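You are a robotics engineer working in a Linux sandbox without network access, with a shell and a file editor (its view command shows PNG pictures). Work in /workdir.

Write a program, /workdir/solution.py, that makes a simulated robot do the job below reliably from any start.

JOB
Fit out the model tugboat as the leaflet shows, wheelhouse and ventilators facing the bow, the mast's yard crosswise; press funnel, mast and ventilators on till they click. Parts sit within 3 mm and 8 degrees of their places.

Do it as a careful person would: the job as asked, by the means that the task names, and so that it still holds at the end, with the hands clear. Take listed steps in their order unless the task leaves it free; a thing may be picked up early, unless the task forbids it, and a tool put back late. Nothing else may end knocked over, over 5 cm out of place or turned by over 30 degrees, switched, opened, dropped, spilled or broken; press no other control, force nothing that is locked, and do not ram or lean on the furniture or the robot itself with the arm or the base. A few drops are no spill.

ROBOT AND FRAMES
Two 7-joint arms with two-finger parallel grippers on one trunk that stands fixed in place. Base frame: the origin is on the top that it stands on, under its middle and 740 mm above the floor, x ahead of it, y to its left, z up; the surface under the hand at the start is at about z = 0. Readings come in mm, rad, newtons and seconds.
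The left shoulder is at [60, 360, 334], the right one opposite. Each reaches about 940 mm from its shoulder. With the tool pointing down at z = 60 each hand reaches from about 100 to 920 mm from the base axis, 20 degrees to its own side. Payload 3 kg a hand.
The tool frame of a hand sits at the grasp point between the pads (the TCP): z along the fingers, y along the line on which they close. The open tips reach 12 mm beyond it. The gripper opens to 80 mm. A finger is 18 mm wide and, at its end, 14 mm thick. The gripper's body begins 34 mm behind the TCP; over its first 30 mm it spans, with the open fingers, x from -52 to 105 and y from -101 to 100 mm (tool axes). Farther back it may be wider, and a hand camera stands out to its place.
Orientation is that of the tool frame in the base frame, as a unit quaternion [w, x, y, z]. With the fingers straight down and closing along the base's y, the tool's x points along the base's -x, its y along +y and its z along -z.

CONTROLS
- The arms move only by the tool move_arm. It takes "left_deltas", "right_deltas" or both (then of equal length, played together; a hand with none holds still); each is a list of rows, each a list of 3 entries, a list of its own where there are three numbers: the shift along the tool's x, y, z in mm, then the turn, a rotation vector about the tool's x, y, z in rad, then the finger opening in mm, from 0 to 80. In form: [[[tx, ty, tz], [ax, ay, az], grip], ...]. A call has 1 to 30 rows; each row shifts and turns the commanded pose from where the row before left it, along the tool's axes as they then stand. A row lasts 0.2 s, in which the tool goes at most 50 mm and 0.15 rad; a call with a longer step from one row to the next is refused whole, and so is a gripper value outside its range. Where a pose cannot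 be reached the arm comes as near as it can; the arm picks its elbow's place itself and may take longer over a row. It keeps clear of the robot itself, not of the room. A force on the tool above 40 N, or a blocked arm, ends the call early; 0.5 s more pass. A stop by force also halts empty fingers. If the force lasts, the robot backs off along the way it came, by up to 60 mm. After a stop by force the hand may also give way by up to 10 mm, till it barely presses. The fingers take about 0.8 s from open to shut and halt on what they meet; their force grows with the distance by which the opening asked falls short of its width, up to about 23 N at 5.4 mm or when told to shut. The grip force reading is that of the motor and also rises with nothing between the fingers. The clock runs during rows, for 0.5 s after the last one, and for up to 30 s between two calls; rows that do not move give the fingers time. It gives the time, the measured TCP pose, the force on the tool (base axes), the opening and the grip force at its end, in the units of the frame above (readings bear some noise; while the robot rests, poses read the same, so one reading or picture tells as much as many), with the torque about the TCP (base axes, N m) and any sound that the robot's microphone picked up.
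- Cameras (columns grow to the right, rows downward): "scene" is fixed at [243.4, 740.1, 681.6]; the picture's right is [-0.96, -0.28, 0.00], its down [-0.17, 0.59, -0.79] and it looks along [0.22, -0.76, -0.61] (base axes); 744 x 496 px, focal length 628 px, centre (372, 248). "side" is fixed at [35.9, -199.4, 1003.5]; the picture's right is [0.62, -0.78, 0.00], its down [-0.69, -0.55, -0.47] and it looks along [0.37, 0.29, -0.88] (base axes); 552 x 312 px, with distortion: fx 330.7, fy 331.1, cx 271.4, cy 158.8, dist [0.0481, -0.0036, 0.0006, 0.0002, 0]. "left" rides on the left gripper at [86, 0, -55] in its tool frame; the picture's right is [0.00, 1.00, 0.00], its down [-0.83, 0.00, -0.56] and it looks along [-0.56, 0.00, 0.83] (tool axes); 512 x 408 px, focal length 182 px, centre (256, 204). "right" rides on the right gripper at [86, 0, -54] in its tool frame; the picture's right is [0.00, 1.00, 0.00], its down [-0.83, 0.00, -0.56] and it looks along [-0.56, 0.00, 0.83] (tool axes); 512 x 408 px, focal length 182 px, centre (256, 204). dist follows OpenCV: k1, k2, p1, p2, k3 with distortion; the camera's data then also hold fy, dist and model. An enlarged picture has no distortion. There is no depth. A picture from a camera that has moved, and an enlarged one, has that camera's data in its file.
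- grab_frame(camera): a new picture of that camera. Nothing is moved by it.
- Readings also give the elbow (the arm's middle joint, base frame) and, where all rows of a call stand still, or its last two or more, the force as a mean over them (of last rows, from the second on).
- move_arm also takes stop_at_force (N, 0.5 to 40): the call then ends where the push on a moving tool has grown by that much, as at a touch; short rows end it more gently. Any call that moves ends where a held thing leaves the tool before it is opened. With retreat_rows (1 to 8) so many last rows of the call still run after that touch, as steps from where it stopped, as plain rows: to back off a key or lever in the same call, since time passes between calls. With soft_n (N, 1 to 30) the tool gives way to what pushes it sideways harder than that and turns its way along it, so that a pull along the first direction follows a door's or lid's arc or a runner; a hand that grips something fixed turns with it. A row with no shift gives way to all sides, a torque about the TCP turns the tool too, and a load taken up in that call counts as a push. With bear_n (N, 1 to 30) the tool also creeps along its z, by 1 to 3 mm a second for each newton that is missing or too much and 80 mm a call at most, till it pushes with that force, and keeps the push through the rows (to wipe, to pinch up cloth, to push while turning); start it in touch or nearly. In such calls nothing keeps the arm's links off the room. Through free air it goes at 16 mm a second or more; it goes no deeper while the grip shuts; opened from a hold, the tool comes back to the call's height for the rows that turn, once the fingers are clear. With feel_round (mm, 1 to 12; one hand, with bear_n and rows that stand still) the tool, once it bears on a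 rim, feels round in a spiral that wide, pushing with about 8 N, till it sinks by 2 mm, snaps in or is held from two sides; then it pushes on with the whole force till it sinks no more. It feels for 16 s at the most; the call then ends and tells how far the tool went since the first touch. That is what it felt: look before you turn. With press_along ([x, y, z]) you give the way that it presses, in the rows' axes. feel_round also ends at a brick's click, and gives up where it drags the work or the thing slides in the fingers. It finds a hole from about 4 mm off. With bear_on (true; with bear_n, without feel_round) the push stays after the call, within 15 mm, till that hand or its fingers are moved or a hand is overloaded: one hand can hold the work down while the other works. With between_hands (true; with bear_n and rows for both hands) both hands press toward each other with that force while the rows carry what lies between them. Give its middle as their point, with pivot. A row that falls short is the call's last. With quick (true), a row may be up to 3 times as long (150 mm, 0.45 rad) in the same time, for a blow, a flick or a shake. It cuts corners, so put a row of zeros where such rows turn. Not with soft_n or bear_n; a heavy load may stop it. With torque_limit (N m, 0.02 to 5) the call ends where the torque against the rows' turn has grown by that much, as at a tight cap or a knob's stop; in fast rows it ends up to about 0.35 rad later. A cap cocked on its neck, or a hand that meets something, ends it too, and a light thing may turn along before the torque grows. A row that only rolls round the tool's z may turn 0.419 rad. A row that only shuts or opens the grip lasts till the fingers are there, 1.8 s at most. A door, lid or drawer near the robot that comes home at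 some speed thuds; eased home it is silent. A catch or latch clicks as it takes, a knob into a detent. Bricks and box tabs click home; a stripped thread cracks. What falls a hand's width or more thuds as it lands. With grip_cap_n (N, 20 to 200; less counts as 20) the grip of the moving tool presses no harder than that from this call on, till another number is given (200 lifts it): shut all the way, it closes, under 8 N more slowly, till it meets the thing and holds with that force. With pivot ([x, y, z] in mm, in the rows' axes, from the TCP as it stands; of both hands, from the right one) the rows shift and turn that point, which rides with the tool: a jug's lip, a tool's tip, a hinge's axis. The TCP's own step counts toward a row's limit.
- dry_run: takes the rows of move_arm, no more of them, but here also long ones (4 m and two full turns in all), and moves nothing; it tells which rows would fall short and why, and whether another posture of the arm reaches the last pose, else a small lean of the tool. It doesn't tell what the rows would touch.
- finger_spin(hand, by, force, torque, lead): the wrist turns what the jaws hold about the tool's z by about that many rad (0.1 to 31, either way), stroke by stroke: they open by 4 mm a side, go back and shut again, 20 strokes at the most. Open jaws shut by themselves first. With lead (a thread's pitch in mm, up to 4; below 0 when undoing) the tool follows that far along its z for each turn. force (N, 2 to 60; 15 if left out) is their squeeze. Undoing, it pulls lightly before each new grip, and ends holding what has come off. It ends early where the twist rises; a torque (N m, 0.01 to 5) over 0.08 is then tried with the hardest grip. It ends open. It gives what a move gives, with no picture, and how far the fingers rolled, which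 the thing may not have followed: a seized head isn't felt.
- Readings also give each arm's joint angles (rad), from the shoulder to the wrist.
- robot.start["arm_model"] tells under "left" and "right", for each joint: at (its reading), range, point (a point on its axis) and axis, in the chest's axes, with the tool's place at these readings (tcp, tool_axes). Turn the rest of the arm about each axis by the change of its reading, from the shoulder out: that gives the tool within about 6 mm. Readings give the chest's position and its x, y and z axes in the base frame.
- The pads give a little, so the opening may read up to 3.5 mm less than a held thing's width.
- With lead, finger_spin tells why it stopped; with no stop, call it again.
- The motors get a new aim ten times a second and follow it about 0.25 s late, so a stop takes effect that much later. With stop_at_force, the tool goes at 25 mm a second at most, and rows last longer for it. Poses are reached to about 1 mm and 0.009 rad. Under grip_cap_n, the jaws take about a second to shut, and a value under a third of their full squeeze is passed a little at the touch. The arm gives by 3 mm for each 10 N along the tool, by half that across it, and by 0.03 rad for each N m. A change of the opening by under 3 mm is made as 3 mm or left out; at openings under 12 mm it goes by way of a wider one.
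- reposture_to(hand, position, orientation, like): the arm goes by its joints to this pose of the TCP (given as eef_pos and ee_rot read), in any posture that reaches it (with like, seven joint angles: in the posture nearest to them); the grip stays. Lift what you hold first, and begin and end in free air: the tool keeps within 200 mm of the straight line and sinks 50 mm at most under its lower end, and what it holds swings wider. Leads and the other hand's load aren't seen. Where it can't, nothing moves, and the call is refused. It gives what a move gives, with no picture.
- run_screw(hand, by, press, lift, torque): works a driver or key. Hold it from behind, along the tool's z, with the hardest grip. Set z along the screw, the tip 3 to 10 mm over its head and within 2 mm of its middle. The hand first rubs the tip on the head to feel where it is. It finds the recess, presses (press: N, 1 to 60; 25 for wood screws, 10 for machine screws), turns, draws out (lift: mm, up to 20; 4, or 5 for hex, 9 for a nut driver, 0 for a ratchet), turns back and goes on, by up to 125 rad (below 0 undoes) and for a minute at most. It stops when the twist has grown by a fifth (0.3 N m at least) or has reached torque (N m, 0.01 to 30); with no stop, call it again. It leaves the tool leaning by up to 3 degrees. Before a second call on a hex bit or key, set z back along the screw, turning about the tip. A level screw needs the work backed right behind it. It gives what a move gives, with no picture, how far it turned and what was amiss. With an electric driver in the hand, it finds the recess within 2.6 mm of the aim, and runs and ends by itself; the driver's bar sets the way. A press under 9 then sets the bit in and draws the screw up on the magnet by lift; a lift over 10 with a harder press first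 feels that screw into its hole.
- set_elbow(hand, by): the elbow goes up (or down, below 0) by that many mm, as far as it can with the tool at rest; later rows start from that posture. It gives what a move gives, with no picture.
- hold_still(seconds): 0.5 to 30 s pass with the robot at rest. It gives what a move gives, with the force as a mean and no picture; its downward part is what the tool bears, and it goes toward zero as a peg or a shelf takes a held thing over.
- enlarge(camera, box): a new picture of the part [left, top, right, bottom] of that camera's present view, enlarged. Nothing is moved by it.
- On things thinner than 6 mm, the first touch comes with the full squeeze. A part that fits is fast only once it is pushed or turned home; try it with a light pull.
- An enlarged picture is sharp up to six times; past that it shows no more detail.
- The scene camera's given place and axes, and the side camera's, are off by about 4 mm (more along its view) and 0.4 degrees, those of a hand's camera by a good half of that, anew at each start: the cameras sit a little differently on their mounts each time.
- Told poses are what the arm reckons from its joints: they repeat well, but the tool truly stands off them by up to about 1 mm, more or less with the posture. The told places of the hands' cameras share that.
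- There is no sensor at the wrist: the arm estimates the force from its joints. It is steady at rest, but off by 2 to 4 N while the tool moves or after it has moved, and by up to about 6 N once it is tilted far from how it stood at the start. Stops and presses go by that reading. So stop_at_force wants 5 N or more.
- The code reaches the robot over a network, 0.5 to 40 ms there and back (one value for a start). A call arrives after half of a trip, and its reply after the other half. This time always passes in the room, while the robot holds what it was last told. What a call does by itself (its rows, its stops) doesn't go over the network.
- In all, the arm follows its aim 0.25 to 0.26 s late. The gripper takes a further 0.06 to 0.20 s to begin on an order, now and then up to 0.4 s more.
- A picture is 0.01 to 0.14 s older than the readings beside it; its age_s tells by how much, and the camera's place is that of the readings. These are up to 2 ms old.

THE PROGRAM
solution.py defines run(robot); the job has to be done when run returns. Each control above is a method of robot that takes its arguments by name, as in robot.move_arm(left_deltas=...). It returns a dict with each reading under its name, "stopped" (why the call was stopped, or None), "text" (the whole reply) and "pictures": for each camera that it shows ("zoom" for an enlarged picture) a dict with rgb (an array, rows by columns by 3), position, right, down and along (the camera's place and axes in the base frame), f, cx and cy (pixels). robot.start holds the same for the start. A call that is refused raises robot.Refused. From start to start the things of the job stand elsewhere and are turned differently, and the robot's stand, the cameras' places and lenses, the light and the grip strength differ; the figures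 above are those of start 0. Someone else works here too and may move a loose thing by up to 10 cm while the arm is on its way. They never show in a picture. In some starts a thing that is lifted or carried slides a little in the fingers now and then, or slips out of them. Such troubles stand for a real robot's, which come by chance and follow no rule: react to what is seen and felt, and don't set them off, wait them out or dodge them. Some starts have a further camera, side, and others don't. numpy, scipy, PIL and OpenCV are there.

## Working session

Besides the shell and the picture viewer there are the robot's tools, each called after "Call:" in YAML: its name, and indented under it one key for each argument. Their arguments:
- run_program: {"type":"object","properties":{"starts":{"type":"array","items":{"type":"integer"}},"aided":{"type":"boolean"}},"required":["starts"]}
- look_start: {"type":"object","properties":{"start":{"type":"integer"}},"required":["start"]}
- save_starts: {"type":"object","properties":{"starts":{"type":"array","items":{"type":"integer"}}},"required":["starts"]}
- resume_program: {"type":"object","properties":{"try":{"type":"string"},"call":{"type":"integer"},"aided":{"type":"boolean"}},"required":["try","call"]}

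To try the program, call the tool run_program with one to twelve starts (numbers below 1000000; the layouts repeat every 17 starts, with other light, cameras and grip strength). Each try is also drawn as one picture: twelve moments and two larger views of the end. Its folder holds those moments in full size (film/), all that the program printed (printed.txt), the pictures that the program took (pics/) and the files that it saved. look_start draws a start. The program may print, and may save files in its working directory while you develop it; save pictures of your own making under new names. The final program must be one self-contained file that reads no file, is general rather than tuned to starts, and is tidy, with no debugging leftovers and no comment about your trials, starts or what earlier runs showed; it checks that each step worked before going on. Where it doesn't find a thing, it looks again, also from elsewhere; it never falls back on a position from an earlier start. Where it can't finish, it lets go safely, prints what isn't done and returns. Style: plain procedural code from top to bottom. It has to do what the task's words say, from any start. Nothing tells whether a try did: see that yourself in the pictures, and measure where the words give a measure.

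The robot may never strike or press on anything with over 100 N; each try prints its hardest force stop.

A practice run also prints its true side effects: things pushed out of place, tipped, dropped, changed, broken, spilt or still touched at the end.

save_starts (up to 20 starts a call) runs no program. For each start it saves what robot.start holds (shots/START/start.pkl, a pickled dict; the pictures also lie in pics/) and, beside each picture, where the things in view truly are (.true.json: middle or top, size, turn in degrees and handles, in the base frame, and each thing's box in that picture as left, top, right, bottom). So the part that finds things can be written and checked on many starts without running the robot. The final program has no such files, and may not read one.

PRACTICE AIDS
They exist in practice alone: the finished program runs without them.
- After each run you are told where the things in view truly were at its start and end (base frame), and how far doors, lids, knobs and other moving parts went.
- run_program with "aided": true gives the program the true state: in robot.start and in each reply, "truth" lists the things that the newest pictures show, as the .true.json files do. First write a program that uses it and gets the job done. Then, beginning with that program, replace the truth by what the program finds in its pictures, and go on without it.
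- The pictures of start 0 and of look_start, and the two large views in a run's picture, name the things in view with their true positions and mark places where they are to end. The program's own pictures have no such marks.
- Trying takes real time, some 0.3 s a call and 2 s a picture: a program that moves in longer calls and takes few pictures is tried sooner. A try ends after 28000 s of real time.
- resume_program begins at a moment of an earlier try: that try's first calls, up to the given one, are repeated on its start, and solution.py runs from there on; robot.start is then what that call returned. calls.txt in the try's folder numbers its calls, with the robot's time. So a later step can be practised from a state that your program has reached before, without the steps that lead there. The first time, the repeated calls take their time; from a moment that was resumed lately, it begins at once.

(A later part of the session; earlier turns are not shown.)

View /tmp/m.png

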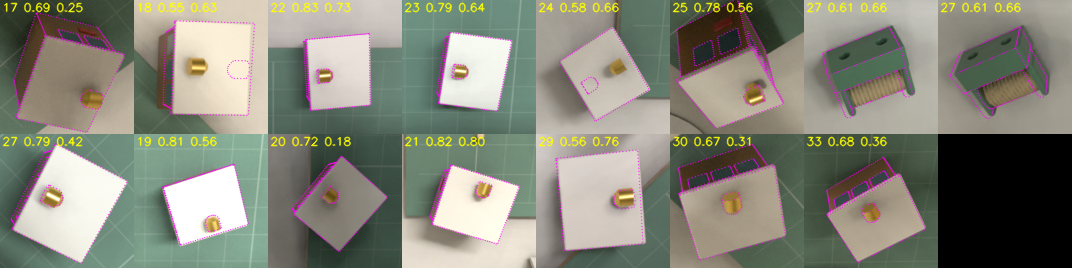

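```bash
cd /workdir; ls -la . src dev runs | head -100; cat build.sh; wc -l src/*
```

```text
.:
total 104
drwxr-xr-x  9 agent agent  4096 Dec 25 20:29 .
drwxr-xr-x 22 root  root   4096 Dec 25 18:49 ..
drwxr-xr-x  2 agent agent  4096 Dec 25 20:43 __pycache__
-rwxr-xr-x  1 agent agent   249 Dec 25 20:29 build.sh
drwxr-xr-x  2 agent agent  4096 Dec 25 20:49 dev
drwxr-xr-x  2 agent agent  4096 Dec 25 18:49 pics
drwxr-xr-x 48 agent agent  4096 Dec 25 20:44 runs
drwxr-xr-x 19 agent agent  4096 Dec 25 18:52 shots
-rw-r--r--  1 agent agent 64208 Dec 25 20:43 solution.py
drwxr-xr-x  2 agent agent  4096 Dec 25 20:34 src
drwxr-xr-x  3 agent agent  4096 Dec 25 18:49 start0

dev:
total 880
drwxr-xr-x 2 agent agent   4096 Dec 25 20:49 .
drwxr-xr-x 9 agent agent   4096 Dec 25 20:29 ..
-rw-r--r-- 1 agent agent   3139 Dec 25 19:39 ba.py
-rw-r--r-- 1 agent agent   2307 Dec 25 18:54 base.py
-rw-r--r-- 1 agent agent   1702 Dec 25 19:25 cal1.py
-rw-r--r-- 1 agent agent   2113 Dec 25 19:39 cal_f.py
-rw-r--r-- 1 agent agent   1659 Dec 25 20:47 cand.py
-rw-r--r-- 1 agent agent 345314 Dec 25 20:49 cands.pkl
-rw-r--r-- 1 agent agent    965 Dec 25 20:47 data.py
-rw-r--r-- 1 agent agent   1165 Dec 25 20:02 det.py
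-rw-r--r-- 1 agent agent   5423 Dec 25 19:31 dims.py
-rw-r--r-- 1 agent agent    254 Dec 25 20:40 ed.py
-rw-r--r-- 1 agent agent 406803 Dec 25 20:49 feat.pkl
-rw-r--r-- 1 agent agent    848 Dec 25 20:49 feat.py
-rw-r--r-- 1 agent agent   1457 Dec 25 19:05 grid.py
-rw-r--r-- 1 agent agent   2633 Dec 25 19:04 kin0.py
-rw-r--r-- 1 agent agent   2729 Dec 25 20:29 lib.py
-rw-r--r-- 1 agent agent    817 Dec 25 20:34 m.py
-rw-r--r-- 1 agent agent   1949 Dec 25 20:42 mock.py
-rw-r--r-- 1 agent agent    404 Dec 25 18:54 mont.py
-rw-r--r-- 1 agent agent   2173 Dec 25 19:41 mounts.pkl
-rw-r--r-- 1 agent agent   1053 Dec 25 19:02 ortho.py
-rw-r--r-- 1 agent agent   1364 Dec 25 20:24 plan_t.py
-rw-r--r-- 1 agent agent  34975 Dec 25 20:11 poses.pkl
-rw-r--r-- 1 agent agent   1499 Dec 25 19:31 run_ba.py
-rw-r--r-- 1 agent agent    739 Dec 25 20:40 t1.py
-rw-r--r-- 1 agent agent   1160 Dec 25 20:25 why.py

runs:
total 192
drwxr-xr-x 48 agent agent 4096 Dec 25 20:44 .
drwxr-xr-x  9 agent agent 4096 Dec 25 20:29 ..
drwxr-xr-x  3 agent agent 4096 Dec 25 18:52 002_start1
drwxr-xr-x  4 agent agent 4096 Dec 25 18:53 003_start0
drwxr-xr-x  4 agent agent 4096 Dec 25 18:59 004_start0
drwxr-xr-x  4 agent agent 4096 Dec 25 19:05 005_start0
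drwxr-xr-x  4 agent agent 4096 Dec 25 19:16 006_start0
drwxr-xr-x  4 agent agent 4096 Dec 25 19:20 007_start0
drwxr-xr-x  4 agent agent 4096 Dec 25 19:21 007_start1
drwxr-xr-x  4 agent agent 4096 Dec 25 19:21 007_start10
drwxr-xr-x  4 agent agent 4096 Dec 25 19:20 007_start11
drwxr-xr-x  4 agent agent 4096 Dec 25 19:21 007_start2
drwxr-xr-x  4 agent agent 4096 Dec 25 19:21 007_start3
drwxr-xr-x  4 agent agent 4096 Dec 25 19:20 007_start4
drwxr-xr-x  4 agent agent 4096 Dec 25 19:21 007_start5
drwxr-xr-x  4 agent agent 4096 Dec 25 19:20 007_start6
drwxr-xr-x  4 agent agent 4096 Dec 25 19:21 007_start7
drwxr-xr-x  4 agent agent 4096 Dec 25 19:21 007_start8
drwxr-xr-x  4 agent agent 4096 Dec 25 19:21 007_start9
drwxr-xr-x  4 agent agent 4096 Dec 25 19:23 008_start12
drwxr-xr-x  4 agent agent 4096 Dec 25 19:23 008_start13
drwxr-xr-x  4 agent agent 4096 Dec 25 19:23 008_start14
drwxr-xr-x  4 agent agent 4096 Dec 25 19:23 008_start15
drwxr-xr-x  4 agent agent 4096 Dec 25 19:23 008_start16
drwxr-xr-x  4 agent agent 4096 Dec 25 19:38 009_start0
drwxr-xr-x  4 agent agent 4096 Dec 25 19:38 009_start1
drwxr-xr-x  4 agent agent 4096 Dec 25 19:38 009_start2
drwxr-xr-x  4 agent agent 4096 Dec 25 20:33 010_start0
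drwxr-xr-x  4 agent agent 4096 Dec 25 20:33 010_start1
drwxr-xr-x  4 agent agent 4096 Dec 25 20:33 010_start5
drwxr-xr-x  4 agent agent 4096 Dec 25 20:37 011_start17
drwxr-xr-x  4 agent agent 4096 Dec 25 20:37 011_start18
drwxr-xr-x  4 agent agent 4096 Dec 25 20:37 011_start19
drwxr-xr-x  4 agent agent 4096 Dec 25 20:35 011_start20
drwxr-xr-x  4 agent agent 4096 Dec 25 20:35 011_start21
drwxr-xr-x  4 agent agent 4096 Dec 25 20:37 011_start22
drwxr-xr-x  4 agent agent 4096 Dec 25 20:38 011_start23
drwxr-xr-x  4 agent agent 4096 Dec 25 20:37 011_start24
drwxr-xr-x  4 agent agent 4096 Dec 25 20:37 011_start25
drwxr-xr-x  4 agent agent 4096 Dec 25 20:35 011_start26
drwxr-xr-x  4 agent agent 4096 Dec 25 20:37 011_start27
drwxr-xr-x  4 agent agent 4096 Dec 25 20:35 011_start29
drwxr-xr-x  4 agent agent 4096 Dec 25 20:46 013_start19
drwxr-xr-x  4 agent agent 4096 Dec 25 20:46 013_start20
drwxr-xr-x  4 agent agent 4096 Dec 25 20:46 013_start21
drwxr-xr-x  4 agent agent 4096 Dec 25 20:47 013_start29
drwxr-xr-x  4 agent agent 4096 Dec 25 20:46 013_start30
drwxr-xr-x  4 agent agent 4096 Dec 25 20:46 013_start33

src:
total 100
drwxr-xr-x 2 agent agent  4096 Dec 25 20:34 .
drwxr-xr-x 9 agent agent  4096 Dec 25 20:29 ..
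#!/bin/bash
# build.sh [final]
cd /workdir
if [ "$1" = final ]; then cat src/*.py | grep -v '#DEV$' > solution.py; else cat src/*.py > solution.py; fi
python3 -m pyflakes solution.py 2>/dev/null; python3 -m py_compile solution.py; wc -l solution.py
   67 src/00_head.py
   28 src/05_dev.py
   76 src/10_solid.py
  111 src/20_models.py
   51 src/25_room.py
  107 src/30_fit.py
  211 src/40_find.py
  102 src/50_arms.py
  131 src/55_move.py
  151 src/60_look.py
  148 src/70_plan.py
   32 src/90_run.py
 1215 total
```

```bash
cd /workdir; cat src/00_head.py src/05_dev.py src/10_solid.py src/20_models.py src/25_room.py
```

```text
"""Fits out the model tugboat in the order of its leaflet.

Lengths are in mm, angles in degrees unless they are joint angles. A pose is a 4x4 matrix.
The frame of the hull and of every part has x toward the bow, y to port and z up, with the
origin in the middle of the deck or of the part's underside.
"""
from functools import lru_cache
from itertools import islice

import cv2
import numpy as np
from scipy.spatial import ConvexHull, cKDTree
from scipy.spatial.transform import Rotation


# ---------------------------------------------------------------- poses

X, Y, Z = np.eye(3)


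def unit(v):
    v = np.asarray(v, float)
    return v / np.maximum(np.linalg.norm(v, axis=-1, keepdims=True), 1e-9)


def frame(rot, place):
    pose = np.eye(4)
    pose[:3, :3], pose[:3, 3] = rot, place
    return pose


def shift(x, y, z):
    return frame(np.eye(3), (x, y, z))


def turn(axis, degrees):
    return frame(Rotation.from_rotvec(unit(axis) * np.radians(degrees)).as_matrix(), (0, 0, 0))


def inverse(pose):
    return frame(pose[:3, :3].T, -pose[:3, :3].T @ pose[:3, 3])


def carry(pose, points):
    return np.asarray(points, float) @ pose[:3, :3].T + pose[:3, 3]


def rotvec(rot):
    return Rotation.from_matrix(rot).as_rotvec()


def angle_between(a, b):
    return np.degrees(np.arccos(np.clip(unit(a) @ unit(b), -1, 1)))


def swing(a, b):
    """The shortest turn that takes direction a to direction b."""
    axis = np.cross(unit(a), unit(b))
    return turn(axis if np.linalg.norm(axis) > 1e-6 else np.cross(a, (0.6, 0.8, 0)), angle_between(a, b))


def nudged(pose, step, about):
    """The pose shifted by step[:3] and turned by the rotation vector step[3:] about a point."""
    rot = Rotation.from_rotvec(step[3:]).as_matrix()
    return frame(rot, about - rot @ about + step[:3]) @ pose


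import pickle, time  #DEV
np.set_printoptions(precision=2, suppress=True, linewidth=200)  #DEV
DEVLOG = dict(n=0, views=[], t0=time.time())  #DEV
def fmt(a):  #DEV
    if isinstance(a, np.ndarray) and a.shape == (4, 4): return "[%.1f %.1f %.1f|%.1f %.1f %.1f]" % (*a[:3, 3], *np.degrees(rotvec(a[:3, :3])))  #DEV
    return "%.2f" % a if isinstance(a, (float, np.floating)) else str(a)  #DEV
def note(*a):  #DEV
    with open("log.txt", "a") as f: f.write("%4.0f " % (time.time() - DEVLOG["t0"]) + " ".join(fmt(x) for x in a) + "\n")  #DEV
def sounds(): return " ".join(l for l in NOW.get("text", "").splitlines() if "sound" in l.lower() or "click" in l.lower())  #DEV
def keep(view, hand):  #DEV
    DEVLOG["n"] += 1; view["n"] = DEVLOG["n"]  #DEV
    d = {k: view[k] for k in ("to_camera", "eye", "f", "centre", "tool")}  #DEV
    d.update(jpg=cv2.imencode(".png", view["image"].round().astype(np.uint8))[1], hand=hand, gap=NOW[hand + "_finger_gap"], green=ARMS[hand].get("green"), places=dict(PLACES), load=dict(LOAD))  #DEV
    pickle.dump(d, open("v%03d.pkl" % view["n"], "wb"))  #DEV
def show(tag, views, items, others=()):  #DEV
    ims = []  #DEV
    for view in views:  #DEV
        im = np.ascontiguousarray(np.clip(255 * (view["image"][:, :, ::-1] / 255. * 1.15) ** 0.8, 0, 255).astype(np.uint8))  #DEV
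        for shape, pose in items:  #DEV
            if pose is None: continue  #DEV
            for u, v in project(view, carry(pose, shape["edge"][visible_edges(shape, pose, view, list(others))]))[0]:  #DEV
                cv2.circle(im, (int(u * 16), int(v * 16)), 14, (255, 0, 255), -1, cv2.LINE_AA, 4)  #DEV
        ims.append(im)  #DEV
    cv2.imwrite("s%03d_%s.jpg" % (views[-1]["n"], tag.replace(" ", "")), np.hstack(ims))  #DEV
def calllog(arguments):  #DEV
    hand = arguments.get("hand") or ("left" if "left_deltas" in arguments else "right")  #DEV
    extra = {k: v for k, v in arguments.items() if not k.endswith("deltas") and k not in ("like", "orientation", "position", "hand")}  #DEV
    note("!" if NOW["stopped"] or sounds() else "~", "rep" if "like" in arguments else "mov", hand[0], "t%.1f" % NOW["time"], tool_pose(hand), "F", np.array(NOW[hand + "_wrist_force"]), "g", NOW[hand + "_finger_gap"], extra or "", NOW["stopped"] or "", sounds())  #DEV
# ---------------------------------------------------------------- solids made of convex pieces

def box(paint, xs, ys, zs, bevel=0):
    corners = np.array([(x, y, z) for x in xs for y in ys for z in zs], float)
    inward = bevel * np.sign(corners.mean(0) - corners)
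    return paint, np.concatenate([corners + inward * (1 - axis) for axis in np.eye(3)]) if bevel else corners


def lathe(paint, profile, pose=np.eye(4), sides=20):
    """A piece that is round about z; the profile lists (z, radius)."""
    around = np.arange(sides) * 2 * np.pi / sides
    return paint, carry(pose, [(r * np.cos(a), r * np.sin(a), z) for z, r in profile for a in around])


def peg(paint, place, radius, height=8):
    return lathe(paint, [(0, radius), (height - 1.8, radius), (height, radius - 1.2)], shift(*place), 16)


def solid(pieces):
    """The bounding planes of all pieces in one array, and where each piece begins in it."""
    planes = [np.unique(ConvexHull(points).equations.round(4), axis=0) for _, points in pieces]
    corners = np.concatenate([points for _, points in pieces])
    middle = (corners.min(0) + corners.max(0)) / 2
    return dict(planes=np.concatenate(planes), first=np.cumsum([0] + [len(p) for p in planes[:-1]]),
                corners=corners, middle=middle, radius=np.linalg.norm(corners - middle, axis=1).max())


def distances(body, points):
    """How far each point lies outside each piece; below 0 inside."""
    return np.maximum.reduceat(points @ body["planes"][:, :3].T + body["planes"][:, 3], body["first"], axis=1)


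def hidden(body, eye, points, margin):
    """Whether the body, grown by the margin, stands between the eye and each point."""
    normals, rays = body["planes"][:, :3], points - eye
    slope = rays @ normals.T
    cut = (margin - normals @ eye - body["planes"][:, 3]) / np.where(np.abs(slope) < 1e-9, 1e-9, slope)
    enter = np.maximum.reduceat(np.where(slope < 0, cut, 0), body["first"], axis=1)
    leave = np.minimum.reduceat(np.where(slope < 0, 9, cut), body["first"], axis=1)
    return ((enter < leave) & (enter < 1 - 0.4 / np.linalg.norm(rays, axis=1, keepdims=True))).any(1)


def edge_points(a, b, spacing):
    count = max(1, round(np.linalg.norm(b - a) / spacing))
    return a + np.outer((np.arange(count) + 0.5) / count, b - a), np.linalg.norm(b - a) / count


def model(pieces, spacing):
    """A solid with points along its edges and over its skin, for matching it to pictures."""
    body, edges, skin = solid(pieces), [], []
    dice = np.random.default_rng(0)
    for index, (paint, points) in enumerate(pieces):
        hull = ConvexHull(points)
        normals = hull.equations[:, :3]
        for face, corners in enumerate(hull.simplices):
            for k, other in enumerate(hull.neighbors[face]):
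                if other > face and normals[face] @ normals[other] < 0.9995:
                    a, b = points[np.delete(corners, k)]
                    spots, length = edge_points(a, b, spacing)
                    edges += [(*p, *unit(b - a), *normals[face], *normals[other], length, index) for p in spots]
            a, b, c = points[corners]
            count = int(np.linalg.norm(np.cross(b - a, c - a)) / 2 / spacing ** 2 + dice.random())
            skin += [(*(w @ (a, b, c)), *normals[face], PAINTS.index(paint)) for w in dice.dirichlet((1, 1, 1), count)]
    edges, skin = dice.permutation(edges), dice.permutation(skin)
    edges = edges[distances(body, edges[:, :3]).min(1) > -0.04]
    skin = skin[distances(body, skin[:, :3] + 0.05 * skin[:, 3:6]).min(1) > 0]
    paint = skin[:, 6].astype(int)
    skin = skin[np.argsort(dice.random(len(skin)) * np.bincount(paint)[paint] ** 0.5)]  # rare paints come early
    same_paint = np.array([[a == b and i != j for j, (b, _) in enumerate(pieces)] for i, (a, _) in enumerate(pieces)])
    joint = ((distances(body, edges[:, :3]) < 0.04) & same_paint[edges[:, 13].astype(int)]).any(1)
    crease = ((edges[:, 6:9] * edges[:, 9:12]).sum(1) < 0.6) & ~joint
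    return dict(body, edge=edges[:, :3], along=edges[:, 3:6], side_a=edges[:, 6:9], side_b=edges[:, 9:12],
                length=edges[:, 12], crease=crease, joint=joint, skin=skin[:, :3], normal=skin[:, 3:6],
                paint=skin[:, 6].astype(int), dots=np.r_[edges[:60 + len(edges) // 5, :3], skin[:len(skin) // 8, :3]])


# ---------------------------------------------------------------- the kit and the gripper

# Each paint as log(red/green), log(blue/green) and log(brightness), taken against the green board.
TINTS = dict(white=(0.35, 0.11, 0.7), cream=(0.37, 0.04, 0.7), slate=(0.25, 0.13, 0.35), steel=(0.38, 0.1, 0.45),
             glass=(0.22, 0.05, -0.7), black=(0.35, 0.13, -0.6), yellow=(0.56, -0.54, 0.3), brass=(0.5, -0.4, 0.25),
             red=(1.3, -0.05, -0.25), orange=(0.97, -0.7, -0.1), brown=(0.67, -0.26, -0.35), rope=(0.48, -0.19, 0.2),
             green=(-0.05, -0.12, -0.5), deck=(0.59, -0.27, 0.23), board=(0, 0, 0))
PAINTS = list(TINTS)
ALONG_X, ALONG_Y = turn(Y, 90), turn(X, -90)
SIDES = (1, -1)
DECK_HEIGHT, BOARD_HEIGHT = 76, 9


def outline(stations):
    """A closed boat-shaped outline from (place along, half breadth) pairs."""
    half = np.array(stations, float)
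    return np.r_[half, half[-2:0:-1] * (1, -1)]


def layer(points, scale, z):
    return np.c_[points * scale, np.full(len(points), z)]


def board_pieces():
    dowels = [lathe("deck", [(0, 3.5), (9, 3.5)], shift(x, y, BOARD_HEIGHT), 6) for x, y in ((85, 227), (85, -225), (15, 229))]
    return [box("board", (-140, 140), (-275, 275), (0, BOARD_HEIGHT))] + dowels


def hull_pieces():
    rim = outline([(-161, 0), (-157, 13.95), (-145.1, 26.5), (-125.9, 36.5), (-100.5, 43.35), (-69.9, 47.05),
                   (-35.8, 48.4), (0, 48.5), (35.8, 47.55), (69.9, 43), (100.4, 34.35), (125.8, 23),
                   (145.3, 11.3), (161.1, 0)])
    pieces = [("deck", np.r_[layer(rim, 1, 0), layer(rim, 0.962, -16)])]
    for k in range(len(rim)):
        span = rim[[k - 1, k]]
        pieces.append(("deck", np.concatenate([layer(span, s, z) for s in (1, (0.974, 0.945)) for z in (0, 8)])))
    pieces += [peg("steel", (x, 9 * s, 0), 2.5) for x in (-122, -80) for s in SIDES]
    return pieces + [peg("steel", (-38, 0, 0), 4.5), peg("steel", (58, 0, 0), 3), peg("steel", (106, 0, 0), 3, 9)]


def deckhouse_pieces():
    pieces = [box("white", (-65, 65), (-26, 26), (0, 25.9), 1.5), box("slate", (-62.5, 62.5), (-23.5, 23.5), (25, 26)),
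              box("brown", (3, 15), (-26.2, 26.2), (2, 22)), peg("white", (-8, 0, 26), 5, 9)]
    pieces += [peg("white", (x, y * s, 26), 2.5) for x, y in ((43, 10), (-49, 15)) for s in SIDES]
    return pieces + [lathe("glass", [(-26.3, 3.7), (26.3, 3.7)], shift(x, 0, 16) @ ALONG_Y, 12)
                     for x in (-50, -32, -14, 32, 50)]


def wheelhouse_pieces():
    pieces = [box("brown", (-16.9, 16.9), (-19.9, 19.9), (0, 36)), box("white", (-18.5, 18.5), (-21.5, 21.5), (36, 38.5)),
              lathe("brass", [(5.7, 2), (7.7, 4), (13.7, 4)], shift(0, 0, 45) @ ALONG_X, 12)]
    pieces += [box("glass", (x, x + 10), (-20.2, 20.2), (20, 32)) for x in (-9, 4)]
    return pieces + [box("glass", (16, 17.2), (y - 4.8, y + 4.8), (20, 32)) for y in (-11.5, 0, 11.5)]


def winch_pieces():
    return [box("green", (-10.9, 10.9), (-16.9, 16.9), (0, 10.6)),
            lathe("rope", [(-12.9, 7.9), (12.9, 7.9)], shift(0, 0, 20.6) @ ALONG_Y),
            *[box("green", (-8.9, 8.9), (13.1 * s, 17 * s), (9.6, 29.7), 1.2) for s in SIDES]]


def lifeboat_pieces():
    plan = outline([(-30, 0), (-27.7, 5.9), (-21.2, 10), (-11.5, 11.8), (0, 12), (11.5, 11.1), (21.2, 7.3),
                    (27.7, 2.45), (30.1, 0)])[:, ::-1]
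    return [box("brown", (-7.9, 7.9), (-16, 16), (0, 10.6)),
            ("orange", np.r_[layer(plan, (0.33, 0.73), 9.8), layer(plan, (0.7, 0.9), 13.7), layer(plan, 1, 24)]),
            ("cream", np.r_[layer(plan, 1, 24), layer(plan, (0.6, 0.87), 27)])]


def funnel_pieces():
    bands = (("yellow", 0, 55, 14), ("red", 44, 52, 14.1), ("black", 55, 68, 14.05), ("black", -0.1, 1, 5.3))
    return [lathe(paint, [(low, radius), (high, radius)], sides=32) for paint, low, high, radius in bands]


def vent_pieces():
    head = shift(0, 0, 29) @ ALONG_X
    return [lathe("white", [(0, 6.55), (9.7, 6.55), (11.6, 6.05)]), lathe("white", [(11.6, 6.05), (26, 6.05)]),
            lathe("white", [(-6.7, 2.1), (-4.2, 6), (1.9, 8.65), (8, 9.05)], head),
            lathe("red", [(7, 7.5), (8.1, 7.5)], head), lathe("black", [(-0.1, 2.8), (1, 2.8)])]


def mast_pieces():
    return [lathe("brown", [(0, 7.5), (10.3, 7.5), (14, 6.25)]), lathe("brown", [(14, 6.25), (34, 6.2), (38, 3.55)]),
            lathe("brown", [(38, 3.55), (104, 2.5)]), lathe("white", [(104, 3), (120, 2.5)]),
            lathe("brown", [(-24, 1.5), (24, 1.5)], shift(0, 0, 96) @ ALONG_Y, 12), lathe("black", [(-0.1, 3.3), (1, 3.3)])]


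def finger_pieces(gap):
    side = [(s * x, z) for s in SIDES for x, z in ((8.6, -5), (8.6, 9.9), (6.4, 12))]
    finger = [("black", [(x, y, z) for x, z in side for y in (0, 9.3)]),
              ("white", [(x, y, z) for x, z in side for y in (9.3, 14.2)]),
              ("steel", [(s * x, y, z) for s in SIDES
                         for x, y, z in ((8.6, 8, -5), (8.6, 14.2, -5), (10.4, 17.2, -22), (10.4, 25.4, -22))])]
    return [(paint, (np.array(points) + (0, gap / 2, 0)) * (1, s, 1)) for s in SIDES for paint, points in finger]


def hand_pieces(gap):
    """Fingers, palm, the box and the camera on it, and the wrist, in the tool frame."""
    stalk = [(x, y, z + dz) for x, z in ((20, -112), (90, -68)) for y in (-6, 6) for dz in (-8, 8)]
    return finger_pieces(gap) + [box("steel", (-10.5, 10.5), (s * (gap / 2 + 11), s * (gap / 2 + 25.4)), (-36, -22))
                                 for s in SIDES] + [
        box("white", (-19, 19), (-102, 102), (-125, -34)), box("black", (-52, -19), (-18, 18), (-80, -45)),
        box("black", (82, 106), (-14, 14), (-78, -52)), ("black", np.array(stalk, float)),
        lathe("white", [(-290, 52), (-135, 58), (-100, 42)], sides=8)]


SHAPES = dict(hull=model(hull_pieces(), 3), deckhouse=model(deckhouse_pieces(), 2), wheelhouse=model(wheelhouse_pieces(), 1.5),
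              winch=model(winch_pieces(), 1.2), lifeboat=model(lifeboat_pieces(), 1.2), funnel=model(funnel_pieces(), 1.5),
              vent=model(vent_pieces(), 1), mast=model(mast_pieces(), 1.2))


# ---------------------------------------------------------------- the room

BOARD_HALF = np.array([140, 275])
PLACES = {}  # poses of the board, the hull and the parts, as last seen


def kind_of(name):
    return name.split()[0]


def things(*without):
    """The hull and the parts whose places are known, as (shape, pose) pairs."""
    return [(SHAPES[kind_of(name)], pose) for name, pose in PLACES.items() if name not in ("board", *without)]


def room(more=()):
    """What has to be kept clear of besides the parts. Till the hull is found, only a middle height is trusted."""
    pole = [(x + dx, y, z) for x, z in ((0, 100), (-190, 700)) for dx in (-32, 32) for y in (-32, 32)]
    pieces = [lathe("", [(0, 56), (60, 56)], sides=8), box("", (-130, 70), (-34, 34), (50, 108)), ("", np.array(pole, float)),
              box("", (-900, 1200), (-1200, 1200), (-500, 0)), box("", (-900, -350), (-1200, 1200), (0, 1200)), *more]
    pieces += [lathe("", [(0, 100), (60, 80), (400, 75)], shift(45, 360 * s, 0), 8) for s in SIDES]
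    if "hull" not in PLACES:
        return solid(pieces + [box("", (0, 1200), (-1200, 1200), (0, 268)), box("", (398, 1200), (-1200, 1200), (695, 1200)),
                               box("", (-900, 1200), (-1200, -570), (0, 1200))])
    leaflet = [(x, y, z) for x, z in ((168, 0), (345, 275), (400, 275), (400, 0)) for y in (-285, 285)]
    walls = [box("", (380, 900), (-900, 900), (0, 1200)), box("", (-900, 900), (-900, -630), (0, 1200))]
    shelf = box("", (143, 900), (-900, 900), (695, 1200))
    pieces += [(paint, carry(PLACES["board"], points)) for paint, points in [("", leaflet), *walls, shelf, *board_pieces()]]
    return solid(pieces + [("", carry(PLACES["hull"], box("", (-120, 120), (-38, 38), (-DECK_HEIGHT, -16))[1]))])


def scene(*without):
    """The room, and dots all over the things in it."""
    return room(), np.concatenate([np.zeros((1, 3))] + [carry(pose, shape["dots"]) for shape, pose in things(*without)])


def clearance(body, pose, surroundings, enough=30):
    """How far a body in a pose stays off its surroundings, up to what is enough."""
    walls, dots = surroundings
    points = carry(pose, body["dots"])
    gap = min(enough, distances(walls, np.r_[points, carry(pose, body["corners"])]).min())
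    dots = dots[((dots > points.min(0) - gap - 10) & (dots < points.max(0) + gap + 10)).all(1)]
    return min(gap, distances(body, carry(inverse(pose), dots)).min()) if gap > 0 and len(dots) else gap


@lru_cache(None)
def hand_body(gap, sweep=0):
    """The hand with that opening, drawn out backward by sweep to cover its way in or out."""
    return model([(paint, np.unique(np.r_[points, points - sweep * Z], axis=0)) for paint, points in hand_pieces(gap)], 7)
```

```bash
cd /workdir; cat src/30_fit.py src/40_find.py
```

```text
# ---------------------------------------------------------------- fitting a model to pictures

def project(view, points):
    """Pixel positions and depths of points."""
    local = carry(view["to_camera"], points)
    depth = np.maximum(local[..., 2], 1)
    return local[..., :2] * (view["f"] / depth)[..., None] + view["centre"], depth


def sample(image, spots):
    spots = spots.astype(np.float32)
    flat = spots.reshape(-1, spots.shape[-2], 2)
    values = cv2.remap(image, flat, None, cv2.INTER_LINEAR, borderMode=cv2.BORDER_REPLICATE)
    return values.reshape(spots.shape[:-1] + image.shape[2:])


def in_sight(shape, pose, view, points, others):
    """Whether points of a shape, given in its own frame, show in the picture."""
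    world = carry(pose, points)
    spots, depth = project(view, world)
    seen = (depth > 20) & (spots > 3).all(1) & (spots < np.array(view["image"].shape[1::-1]) - 4).all(1)
    seen[seen] = ~hidden(shape, carry(inverse(pose), view["eye"]), points[seen], -0.03)
    for body, place in others + view["hands"]:
        back = inverse(place)
        seen[seen] = ~hidden(body, carry(back, view["eye"]), carry(back, world[seen]), 0.6)
    return seen


def facing_edges(shape, eye):
    """The edge points that lie on the outline or on a crease turned to the eye."""
    rays = eye - shape["edge"]
    a, b = (rays * shape["side_a"]).sum(1) > 0, (rays * shape["side_b"]).sum(1) > 0
    return np.flatnonzero(((a != b) & ~shape["joint"]) | (a & b & shape["crease"]))


def visible_edges(shape, pose, view, others):
    chosen = facing_edges(shape, carry(inverse(pose), view["eye"]))[:700]
    return chosen[in_sight(shape, pose, view, shape["edge"][chosen], others)]


def across_edges(view, points, along):
    """For edge points: pixel position, pixel direction across the edge, and mm per pixel."""
    spots, depth = project(view, points)
    ahead = unit(project(view, points + 0.1 * along)[0] - spots)
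    return spots, ahead[..., ::-1] * (1, -1), depth / view["f"]


def find_edges(view, spots, across, reach):
    """Looks across each edge point for the nearest clear edge: its offset in pixels and its clearness."""
    steps = np.arange(-int(reach) - 2, int(reach) + 3)
    line = spots[:, None] + steps[:, None] * across[:, None]
    beside = 1.5 * across[:, None, ::-1] * (1, -1)
    profile = sum(sample(view["image"], line + k * beside) for k in (-1, 0, 1)) / 3
    slope = np.linalg.norm(profile[:, 2:] - profile[:, :-2], axis=2) / (profile.mean((1, 2))[:, None] + 60)
    before, here, after = slope[:, :-2], slope[:, 1:-1], slope[:, 2:]
    clear = here ** 2 / (here ** 2 + 0.05 ** 2) * (here >= before) * (here > after)
    best = (clear * np.exp(-(steps[2:-2] / reach) ** 2)).argmax(1)
    at = np.arange(len(best)), best
    between = 0.5 * (after[at] - before[at]) / np.maximum(2 * here[at] - before[at] - after[at], 1e-6)
    return steps[2:-2][best] + np.clip(between, -0.5, 0.5), clear[at]


def fit(shape, pose, views, others=(), reaches=(3, 2, 1, 0.6), leeway=(5, 10), freedom=np.eye(6), play=0.4):
    """Moves a shape till its edges lie on those of the pictures.

    reaches are the search widths in mm, leeway the expected error of the given pose in mm and
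    degrees, freedom the allowed motions, play how far one picture may be off against another.
    Returns the pose and the share of the visible edges that the pictures bear out.
    """
    free, count = len(freedom), len(views)
    stiffness = np.diag(np.repeat((leeway[0], np.radians(leeway[1])), 3) ** -2.0)
    prior = np.diag(np.r_[np.zeros(free), np.full(2 * count, play ** -2.0)])
    prior[:free, :free] = freedom @ stiffness @ freedom.T
    moved, share = np.zeros(free + 2 * count), 0.0
    for reach in reaches:
        chosen = [visible_edges(shape, pose, view, list(others)) for view in views]
        for _ in range(3):
            middle, rows = carry(pose, shape["middle"]), []
            for k, (view, pick) in enumerate(zip(views, chosen)):
                if len(pick) < 8:
                    continue
                points = carry(pose, shape["edge"][pick])
                spots, across, scale = across_edges(view, points, shape["along"][pick] @ pose[:3, :3].T)
                own = slice(free + 2 * k, free + 2 * k + 2)
                offset, clear = find_edges(view, spots + moved[own] / scale[:, None], across,
                                           max(2.5, reach / scale.mean()))
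                slant = -(across * (spots - view["centre"])).sum(1) / view["f"]
                push = np.c_[across, slant] @ view["to_camera"][:3, :3]
                slopes = np.zeros((len(pick), len(moved)))
                slopes[:, :free] = np.c_[push, np.cross(points - middle, push)] @ freedom.T
                slopes[:, own] = across
                rows.append(np.c_[slopes, offset * scale, clear, shape["length"][pick], scale])
            if not rows:
                return pose, 0.0
            rows = np.concatenate(rows)
            slopes, (error, clear, length, scale) = rows[:, :-4], rows[:, -4:].T
            spread, step = np.maximum(reach / 4, 0.7 * scale), np.zeros(len(moved))
            for _ in range(4):
                weight = clear * length / 3 / (spread ** 2 + (error - slopes @ step) ** 2)
                step = np.linalg.solve(slopes.T * weight @ slopes + prior, slopes.T @ (weight * error) - prior @ moved)
            moved += step
            pose = nudged(pose, step[:free] @ freedom, middle)
            near = np.exp(-((error - slopes @ step) / np.maximum(0.45, 1.2 * scale)) ** 2)
            share = (near * clear) @ length / length.sum()
    return pose, share


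# ---------------------------------------------------------------- finding parts in pictures

def resting(kind, down):
    """The pose in which a part lies on the plane z = 0, its middle over the origin, with that side down."""
    shape = SHAPES[kind]
    faces = ConvexHull(shape["corners"] - shape["middle"]).equations
    face = faces[(faces[:, :3] @ unit(down) / -faces[:, 3]).argmax()]
    pose = shift(0, 0, -face[3]) @ swing(face[:3], -Z) @ shift(*-shape["middle"])
    return shift(*-carry(pose, np.median(shape["skin"], 0) * (1, 1, 0.75))[:2], 0) @ pose


ALL_SIDES = (-Z, X, -X, Y, -Y, Z)
RESTS = {kind: [resting(kind, down) for down in downs] for kind, downs in dict(
    deckhouse=ALL_SIDES, wheelhouse=ALL_SIDES, winch=(-Z, X, Y, Z), lifeboat=(-Z, X, -X, Z), funnel=(-Z, X, Z),
    vent=(X, -X, Y, -Y, Y - X, -Y - X, -Z), mast=(X,)).items()}


# The paints that give a part away and the size of their patches, for the plainest parts first.
SIGNS = dict(deckhouse=dict(slate=18, white=14), funnel=dict(yellow=9), wheelhouse=dict(brass=2, brown=8, white=12),
             lifeboat=dict(cream=8, orange=5), winch=dict(rope=6, green=8), mast=dict(brown=5), vent=dict(white=6, red=4))


def pixels(view):
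    height, width = view["image"].shape[:2]
    return np.mgrid[:height, :width][::-1].reshape(2, -1).T


def on_level(view, spots, z):
    """The points at height z that pixels show."""
    rays = np.c_[(np.reshape(spots, (-1, 2)) - view["centre"]) / view["f"], np.ones(np.size(spots) // 2)]
    rays = rays @ view["to_camera"][:3, :3]
    return view["eye"] + rays * ((z - view["eye"][2]) / np.minimum(rays[:, 2], -0.01))[:, None]


def tints(image):
    logs = np.log(image + 4)
    return np.stack([logs[..., 0] - logs[..., 1], logs[..., 2] - logs[..., 1], logs.mean(-1)], -1)


def likeness(tint, paint):
    """From 0 to 1, how well tints agree with a paint's; shade counts for less than too much light."""
    off = tint - np.float32(paint)
    leeway = 0.035 + 0.2 * np.linalg.norm(np.float32(paint)[..., :2] - np.float32(TINTS["white"][:2]), axis=-1)
    misfit = (off[..., 0] ** 2 + off[..., 1] ** 2) / leeway ** 2 + (off[..., 2] / np.where(off[..., 2] > 0, 0.3, 0.6)) ** 2
    return (1 / (1 + misfit / 3) ** 2).astype(np.float32)


def edge_maps(view, slack):
    """For eight directions, how clear an edge lies within slack pixels."""
    level = view["image"].mean(2) + 60
    gx, gy = (cv2.Sobel(view["image"], cv2.CV_32F, k, 1 - k) / 4 / level[..., None] for k in (1, 0))
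    whole = (gx ** 2 + gy ** 2).sum(2) + 1e-6
    maps = []
    for angle in np.arange(8) * np.pi / 8:
        part = ((gx * np.float32(np.cos(angle)) + gy * np.float32(np.sin(angle))) ** 2).sum(2)
        clear = part / (part + 0.05 ** 2) * (part / whole) ** 3
        maps.append(cv2.GaussianBlur(cv2.dilate(clear, np.ones((slack, slack))), (0, 0), slack / 2))
    return np.array(maps)


def look_up(maps, layers, spots, slides):
    """The mean of the maps' values at the spots, for each slide of all spots together."""
    height, width = maps.shape[1:]
    columns = np.clip(spots[:, :1].round().astype(int) + slides[:, 0], 0, width - 1)
    rows = np.clip(spots[:, 1:].round().astype(int) + slides[:, 1], 0, height - 1)
    return maps.ravel()[(layers[:, None] * height + rows) * width + columns].mean(0)


def facing_skin(shape, pose, view, count):
    rays = unit(carry(inverse(pose), view["eye"]) - shape["skin"][:5 * count])
    chosen = np.flatnonzero((rays * shape["normal"][:5 * count]).sum(1) > np.linspace(0.2, 0.9, 5 * count))
    return chosen[in_sight(shape, pose, view, shape["skin"][chosen], [])]


def guesses(kind, view, place, spread):
    """Tries every resting pose and heading of a part near a place; returns (score, pose) pairs, best first."""
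    shape, found = SHAPES[kind], []
    centre, depth = project(view, place + (0, 0, 12))
    pixel = depth / view["f"]
    edges = edge_maps(view, max(2, round(2.5 / pixel)))
    paints = np.array([likeness(view["tint"], tint) for tint in TINTS.values()])
    steps = np.unique((np.arange(-spread, spread + 1, 1.8) / pixel).round().astype(int))
    slides = np.stack(np.meshgrid(steps, steps), -1).reshape(-1, 2)
    for rest in RESTS[kind]:
        for heading in np.linspace(0, 360, 4 * round(shape["radius"] / 2.8), endpoint=False):
            pose = shift(*place) @ turn(Z, heading) @ rest
            pick = facing_edges(shape, carry(inverse(pose), view["eye"]))[:110]
            pick = pick[in_sight(shape, pose, view, shape["edge"][pick], [])]
            skin = facing_skin(shape, pose, view, 60)
            if len(pick) < 25 or len(skin) < 10:
                continue
            spots, across, _ = across_edges(view, carry(pose, shape["edge"][pick]), shape["along"][pick] @ pose[:3, :3].T)
            score = look_up(edges, (np.arctan2(across[:, 1], across[:, 0]) * 8 / np.pi).round().astype(int) % 8, spots, slides)
            score += 0.7 * look_up(paints, shape["paint"][skin], project(view, carry(pose, shape["skin"][skin]))[0], slides)
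            moved = on_level(view, centre + slides[score.argmax()], place[2] + 12)[0] - place - (0, 0, 12)
            found.append((score.max(), shift(*moved) @ pose))
    return sorted(found, key=lambda guess: -guess[0])


def agreement(kind, pose, views, others=()):
    """From 0 to 1, how well the colours in the pictures agree with a part in that pose."""
    shape, marks = SHAPES[kind], [np.zeros(1)]
    for view in views:
        skin = facing_skin(shape, pose, view, 100)
        skin = skin[in_sight(shape, pose, view, shape["skin"][skin], list(others))]
        if len(skin):
            seen = sample(view["tint"], project(view, carry(pose, shape["skin"][skin]))[0])
            marks.append(likeness(seen, np.array(list(TINTS.values()))[shape["paint"][skin]]))
    return np.concatenate(marks).mean()


def room_round(view, point):
    """How far a point lies inside a picture, in mm."""
    spot, depth = project(view, point)
    return min(*spot, *(view["image"].shape[1::-1] - spot)) * depth / view["f"]


def hover_height(kind, pose, bodies):
    """How far a part is from touching anything; below 0 if it cuts into something."""
    dots = carry(pose, SHAPES[kind]["dots"])
    near = [(body, place) for body, place in bodies
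            if np.linalg.norm(carry(place, body["middle"]) - dots[0]) < body["radius"] + 2 * SHAPES[kind]["radius"]]
    return min(distances(body, carry(inverse(place), dots)).min() for body, place in near)


def recognise(kind, views, place, spread, others, hints=()):
    """The best match of a part that rests near a place, as (score from 0 to 1, pose)."""
    shape, bodies = SHAPES[kind], [(room(), np.eye(4))] + others
    views = [view for view in views if room_round(view, place) > 0]
    if not views:
        return 0, None
    best_view = max(views, key=lambda v: v["f"] / project(v, place)[1] * min(1, room_round(v, place) / shape["radius"]))
    starts, matches, ray = list(hints), [(0, None)], unit(best_view["eye"] - place)
    for _, start in guesses(kind, best_view, place, spread):
        if len(starts) < 5 + len(hints) and all(gap_between(kind, start, pose) > 0.25 * shape["radius"] for pose in starts):
            starts.append(start)
    for pose in starts:
        for reaches in ((4, 3, 2), (2, 1.5, 1)):
            pose = shift(*-np.clip(hover_height(kind, pose, bodies), -9, 9) * ray / ray[2]) @ pose
            pose, share = fit(shape, pose, views, others, reaches, (3, 12), play=0.7)
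        height = hover_height(kind, pose, bodies)
        seen = min(1, shape["length"][visible_edges(shape, pose, best_view, others)].sum() / (4.5 * shape["radius"]))
        score = share * seen * agreement(kind, pose, views, others) ** 0.5 / (1 + (height / 6) ** 2)
        matches.append((score, shift(0, 0, -np.clip(height, -2, 2)) @ pose))
    return max(matches, key=lambda match: match[0])


def gap_between(kind, a, b):
    """How far the skin of a part in one pose is from itself in another, at the most."""
    points = SHAPES[kind]["skin"][:60]
    return np.linalg.norm(carry(a, points) - carry(b, points), axis=1).max()


def floor_at(point):
    inside = np.abs(carry(inverse(PLACES["board"]), point)[..., :2]) < BOARD_HALF
    return BOARD_HEIGHT * inside.all(-1)


def chart(view):
    """Marks in a view the free ground, the part of it that is table, and what has neither's colour."""
    size = view["image"].shape[:2]
    ground = on_level(view, pixels(view), BOARD_HEIGHT)
    outside = (np.abs(carry(inverse(PLACES["board"]), ground)[:, :2]) - BOARD_HALF).max(1).reshape(size)
    off_board, off_table = (np.linalg.norm(view["tint"][..., :2] - TINTS[paint][:2], axis=2) for paint in ("board", "white"))
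    colour = np.minimum(np.where(outside < 4, off_board, 9), np.where(outside > -4, off_table, 9))
    view["free"] = (distances(room(), ground + (0, 0, 20)).min(1) > 5).reshape(size)
    view["table"] = outside > 4
    view["odd"] = np.clip(colour / 0.1 - 0.3, 0, 1).astype(np.float32)


def peaks(view, hint, size):
    pixel = (view["eye"][2] - 20) / view["f"]
    hint = cv2.GaussianBlur(hint.astype(np.float32), (0, 0), size / pixel)
    for _ in range(4):
        _, strength, _, spot = cv2.minMaxLoc(hint)
        cv2.circle(hint, spot, int(25 / pixel), 0, -1)
        yield strength, on_level(view, spot, 20)[0]


def leads(kind, views, others):
    """Places where the pictures hint at a part, the likeliest first."""
    found, places = [], []
    for view in views:
        if "odd" not in view:
            chart(view)
        free = view["free"].astype(np.uint8)
        for body, pose in others:
            cv2.fillConvexPoly(free, cv2.convexHull(project(view, carry(pose, body["corners"]))[0].astype(np.int32)), 0)
        free = cv2.erode(free, np.ones((7, 7)))
        for paint, size in SIGNS[kind].items():
            found += peaks(view, free * view["odd"] * likeness(view["tint"], TINTS[paint]), size)
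        if "white" in SIGNS[kind]:  # on the table a white part shows only by edges that run all ways
            edges = [cv2.GaussianBlur(edge * free * view["table"], (0, 0), 9 * view["f"] / view["eye"][2])
                     for edge in edge_maps(view, 1)]
            found += peaks(view, 8 * np.sort(edges, 0)[:5].mean(0), 1)
    for strength, place in sorted(found, key=lambda lead: -lead[0]):
        if strength > 0.04 and all(np.linalg.norm(place - other) > 15 for other in places):
            places.append(place)
    return [np.r_[place[:2], floor_at(place)] for place in places]


def search(kind, views, others):
    """The pose of a loose part in the pictures, or None."""
    best = 0, None
    for place in leads(kind, views, others)[:10]:
        best = max(best, recognise(kind, views, place, 8 + 0.35 * SHAPES[kind]["radius"], others), key=lambda match: match[0])
        if best[0] > 0.6:
            break
    return best
```

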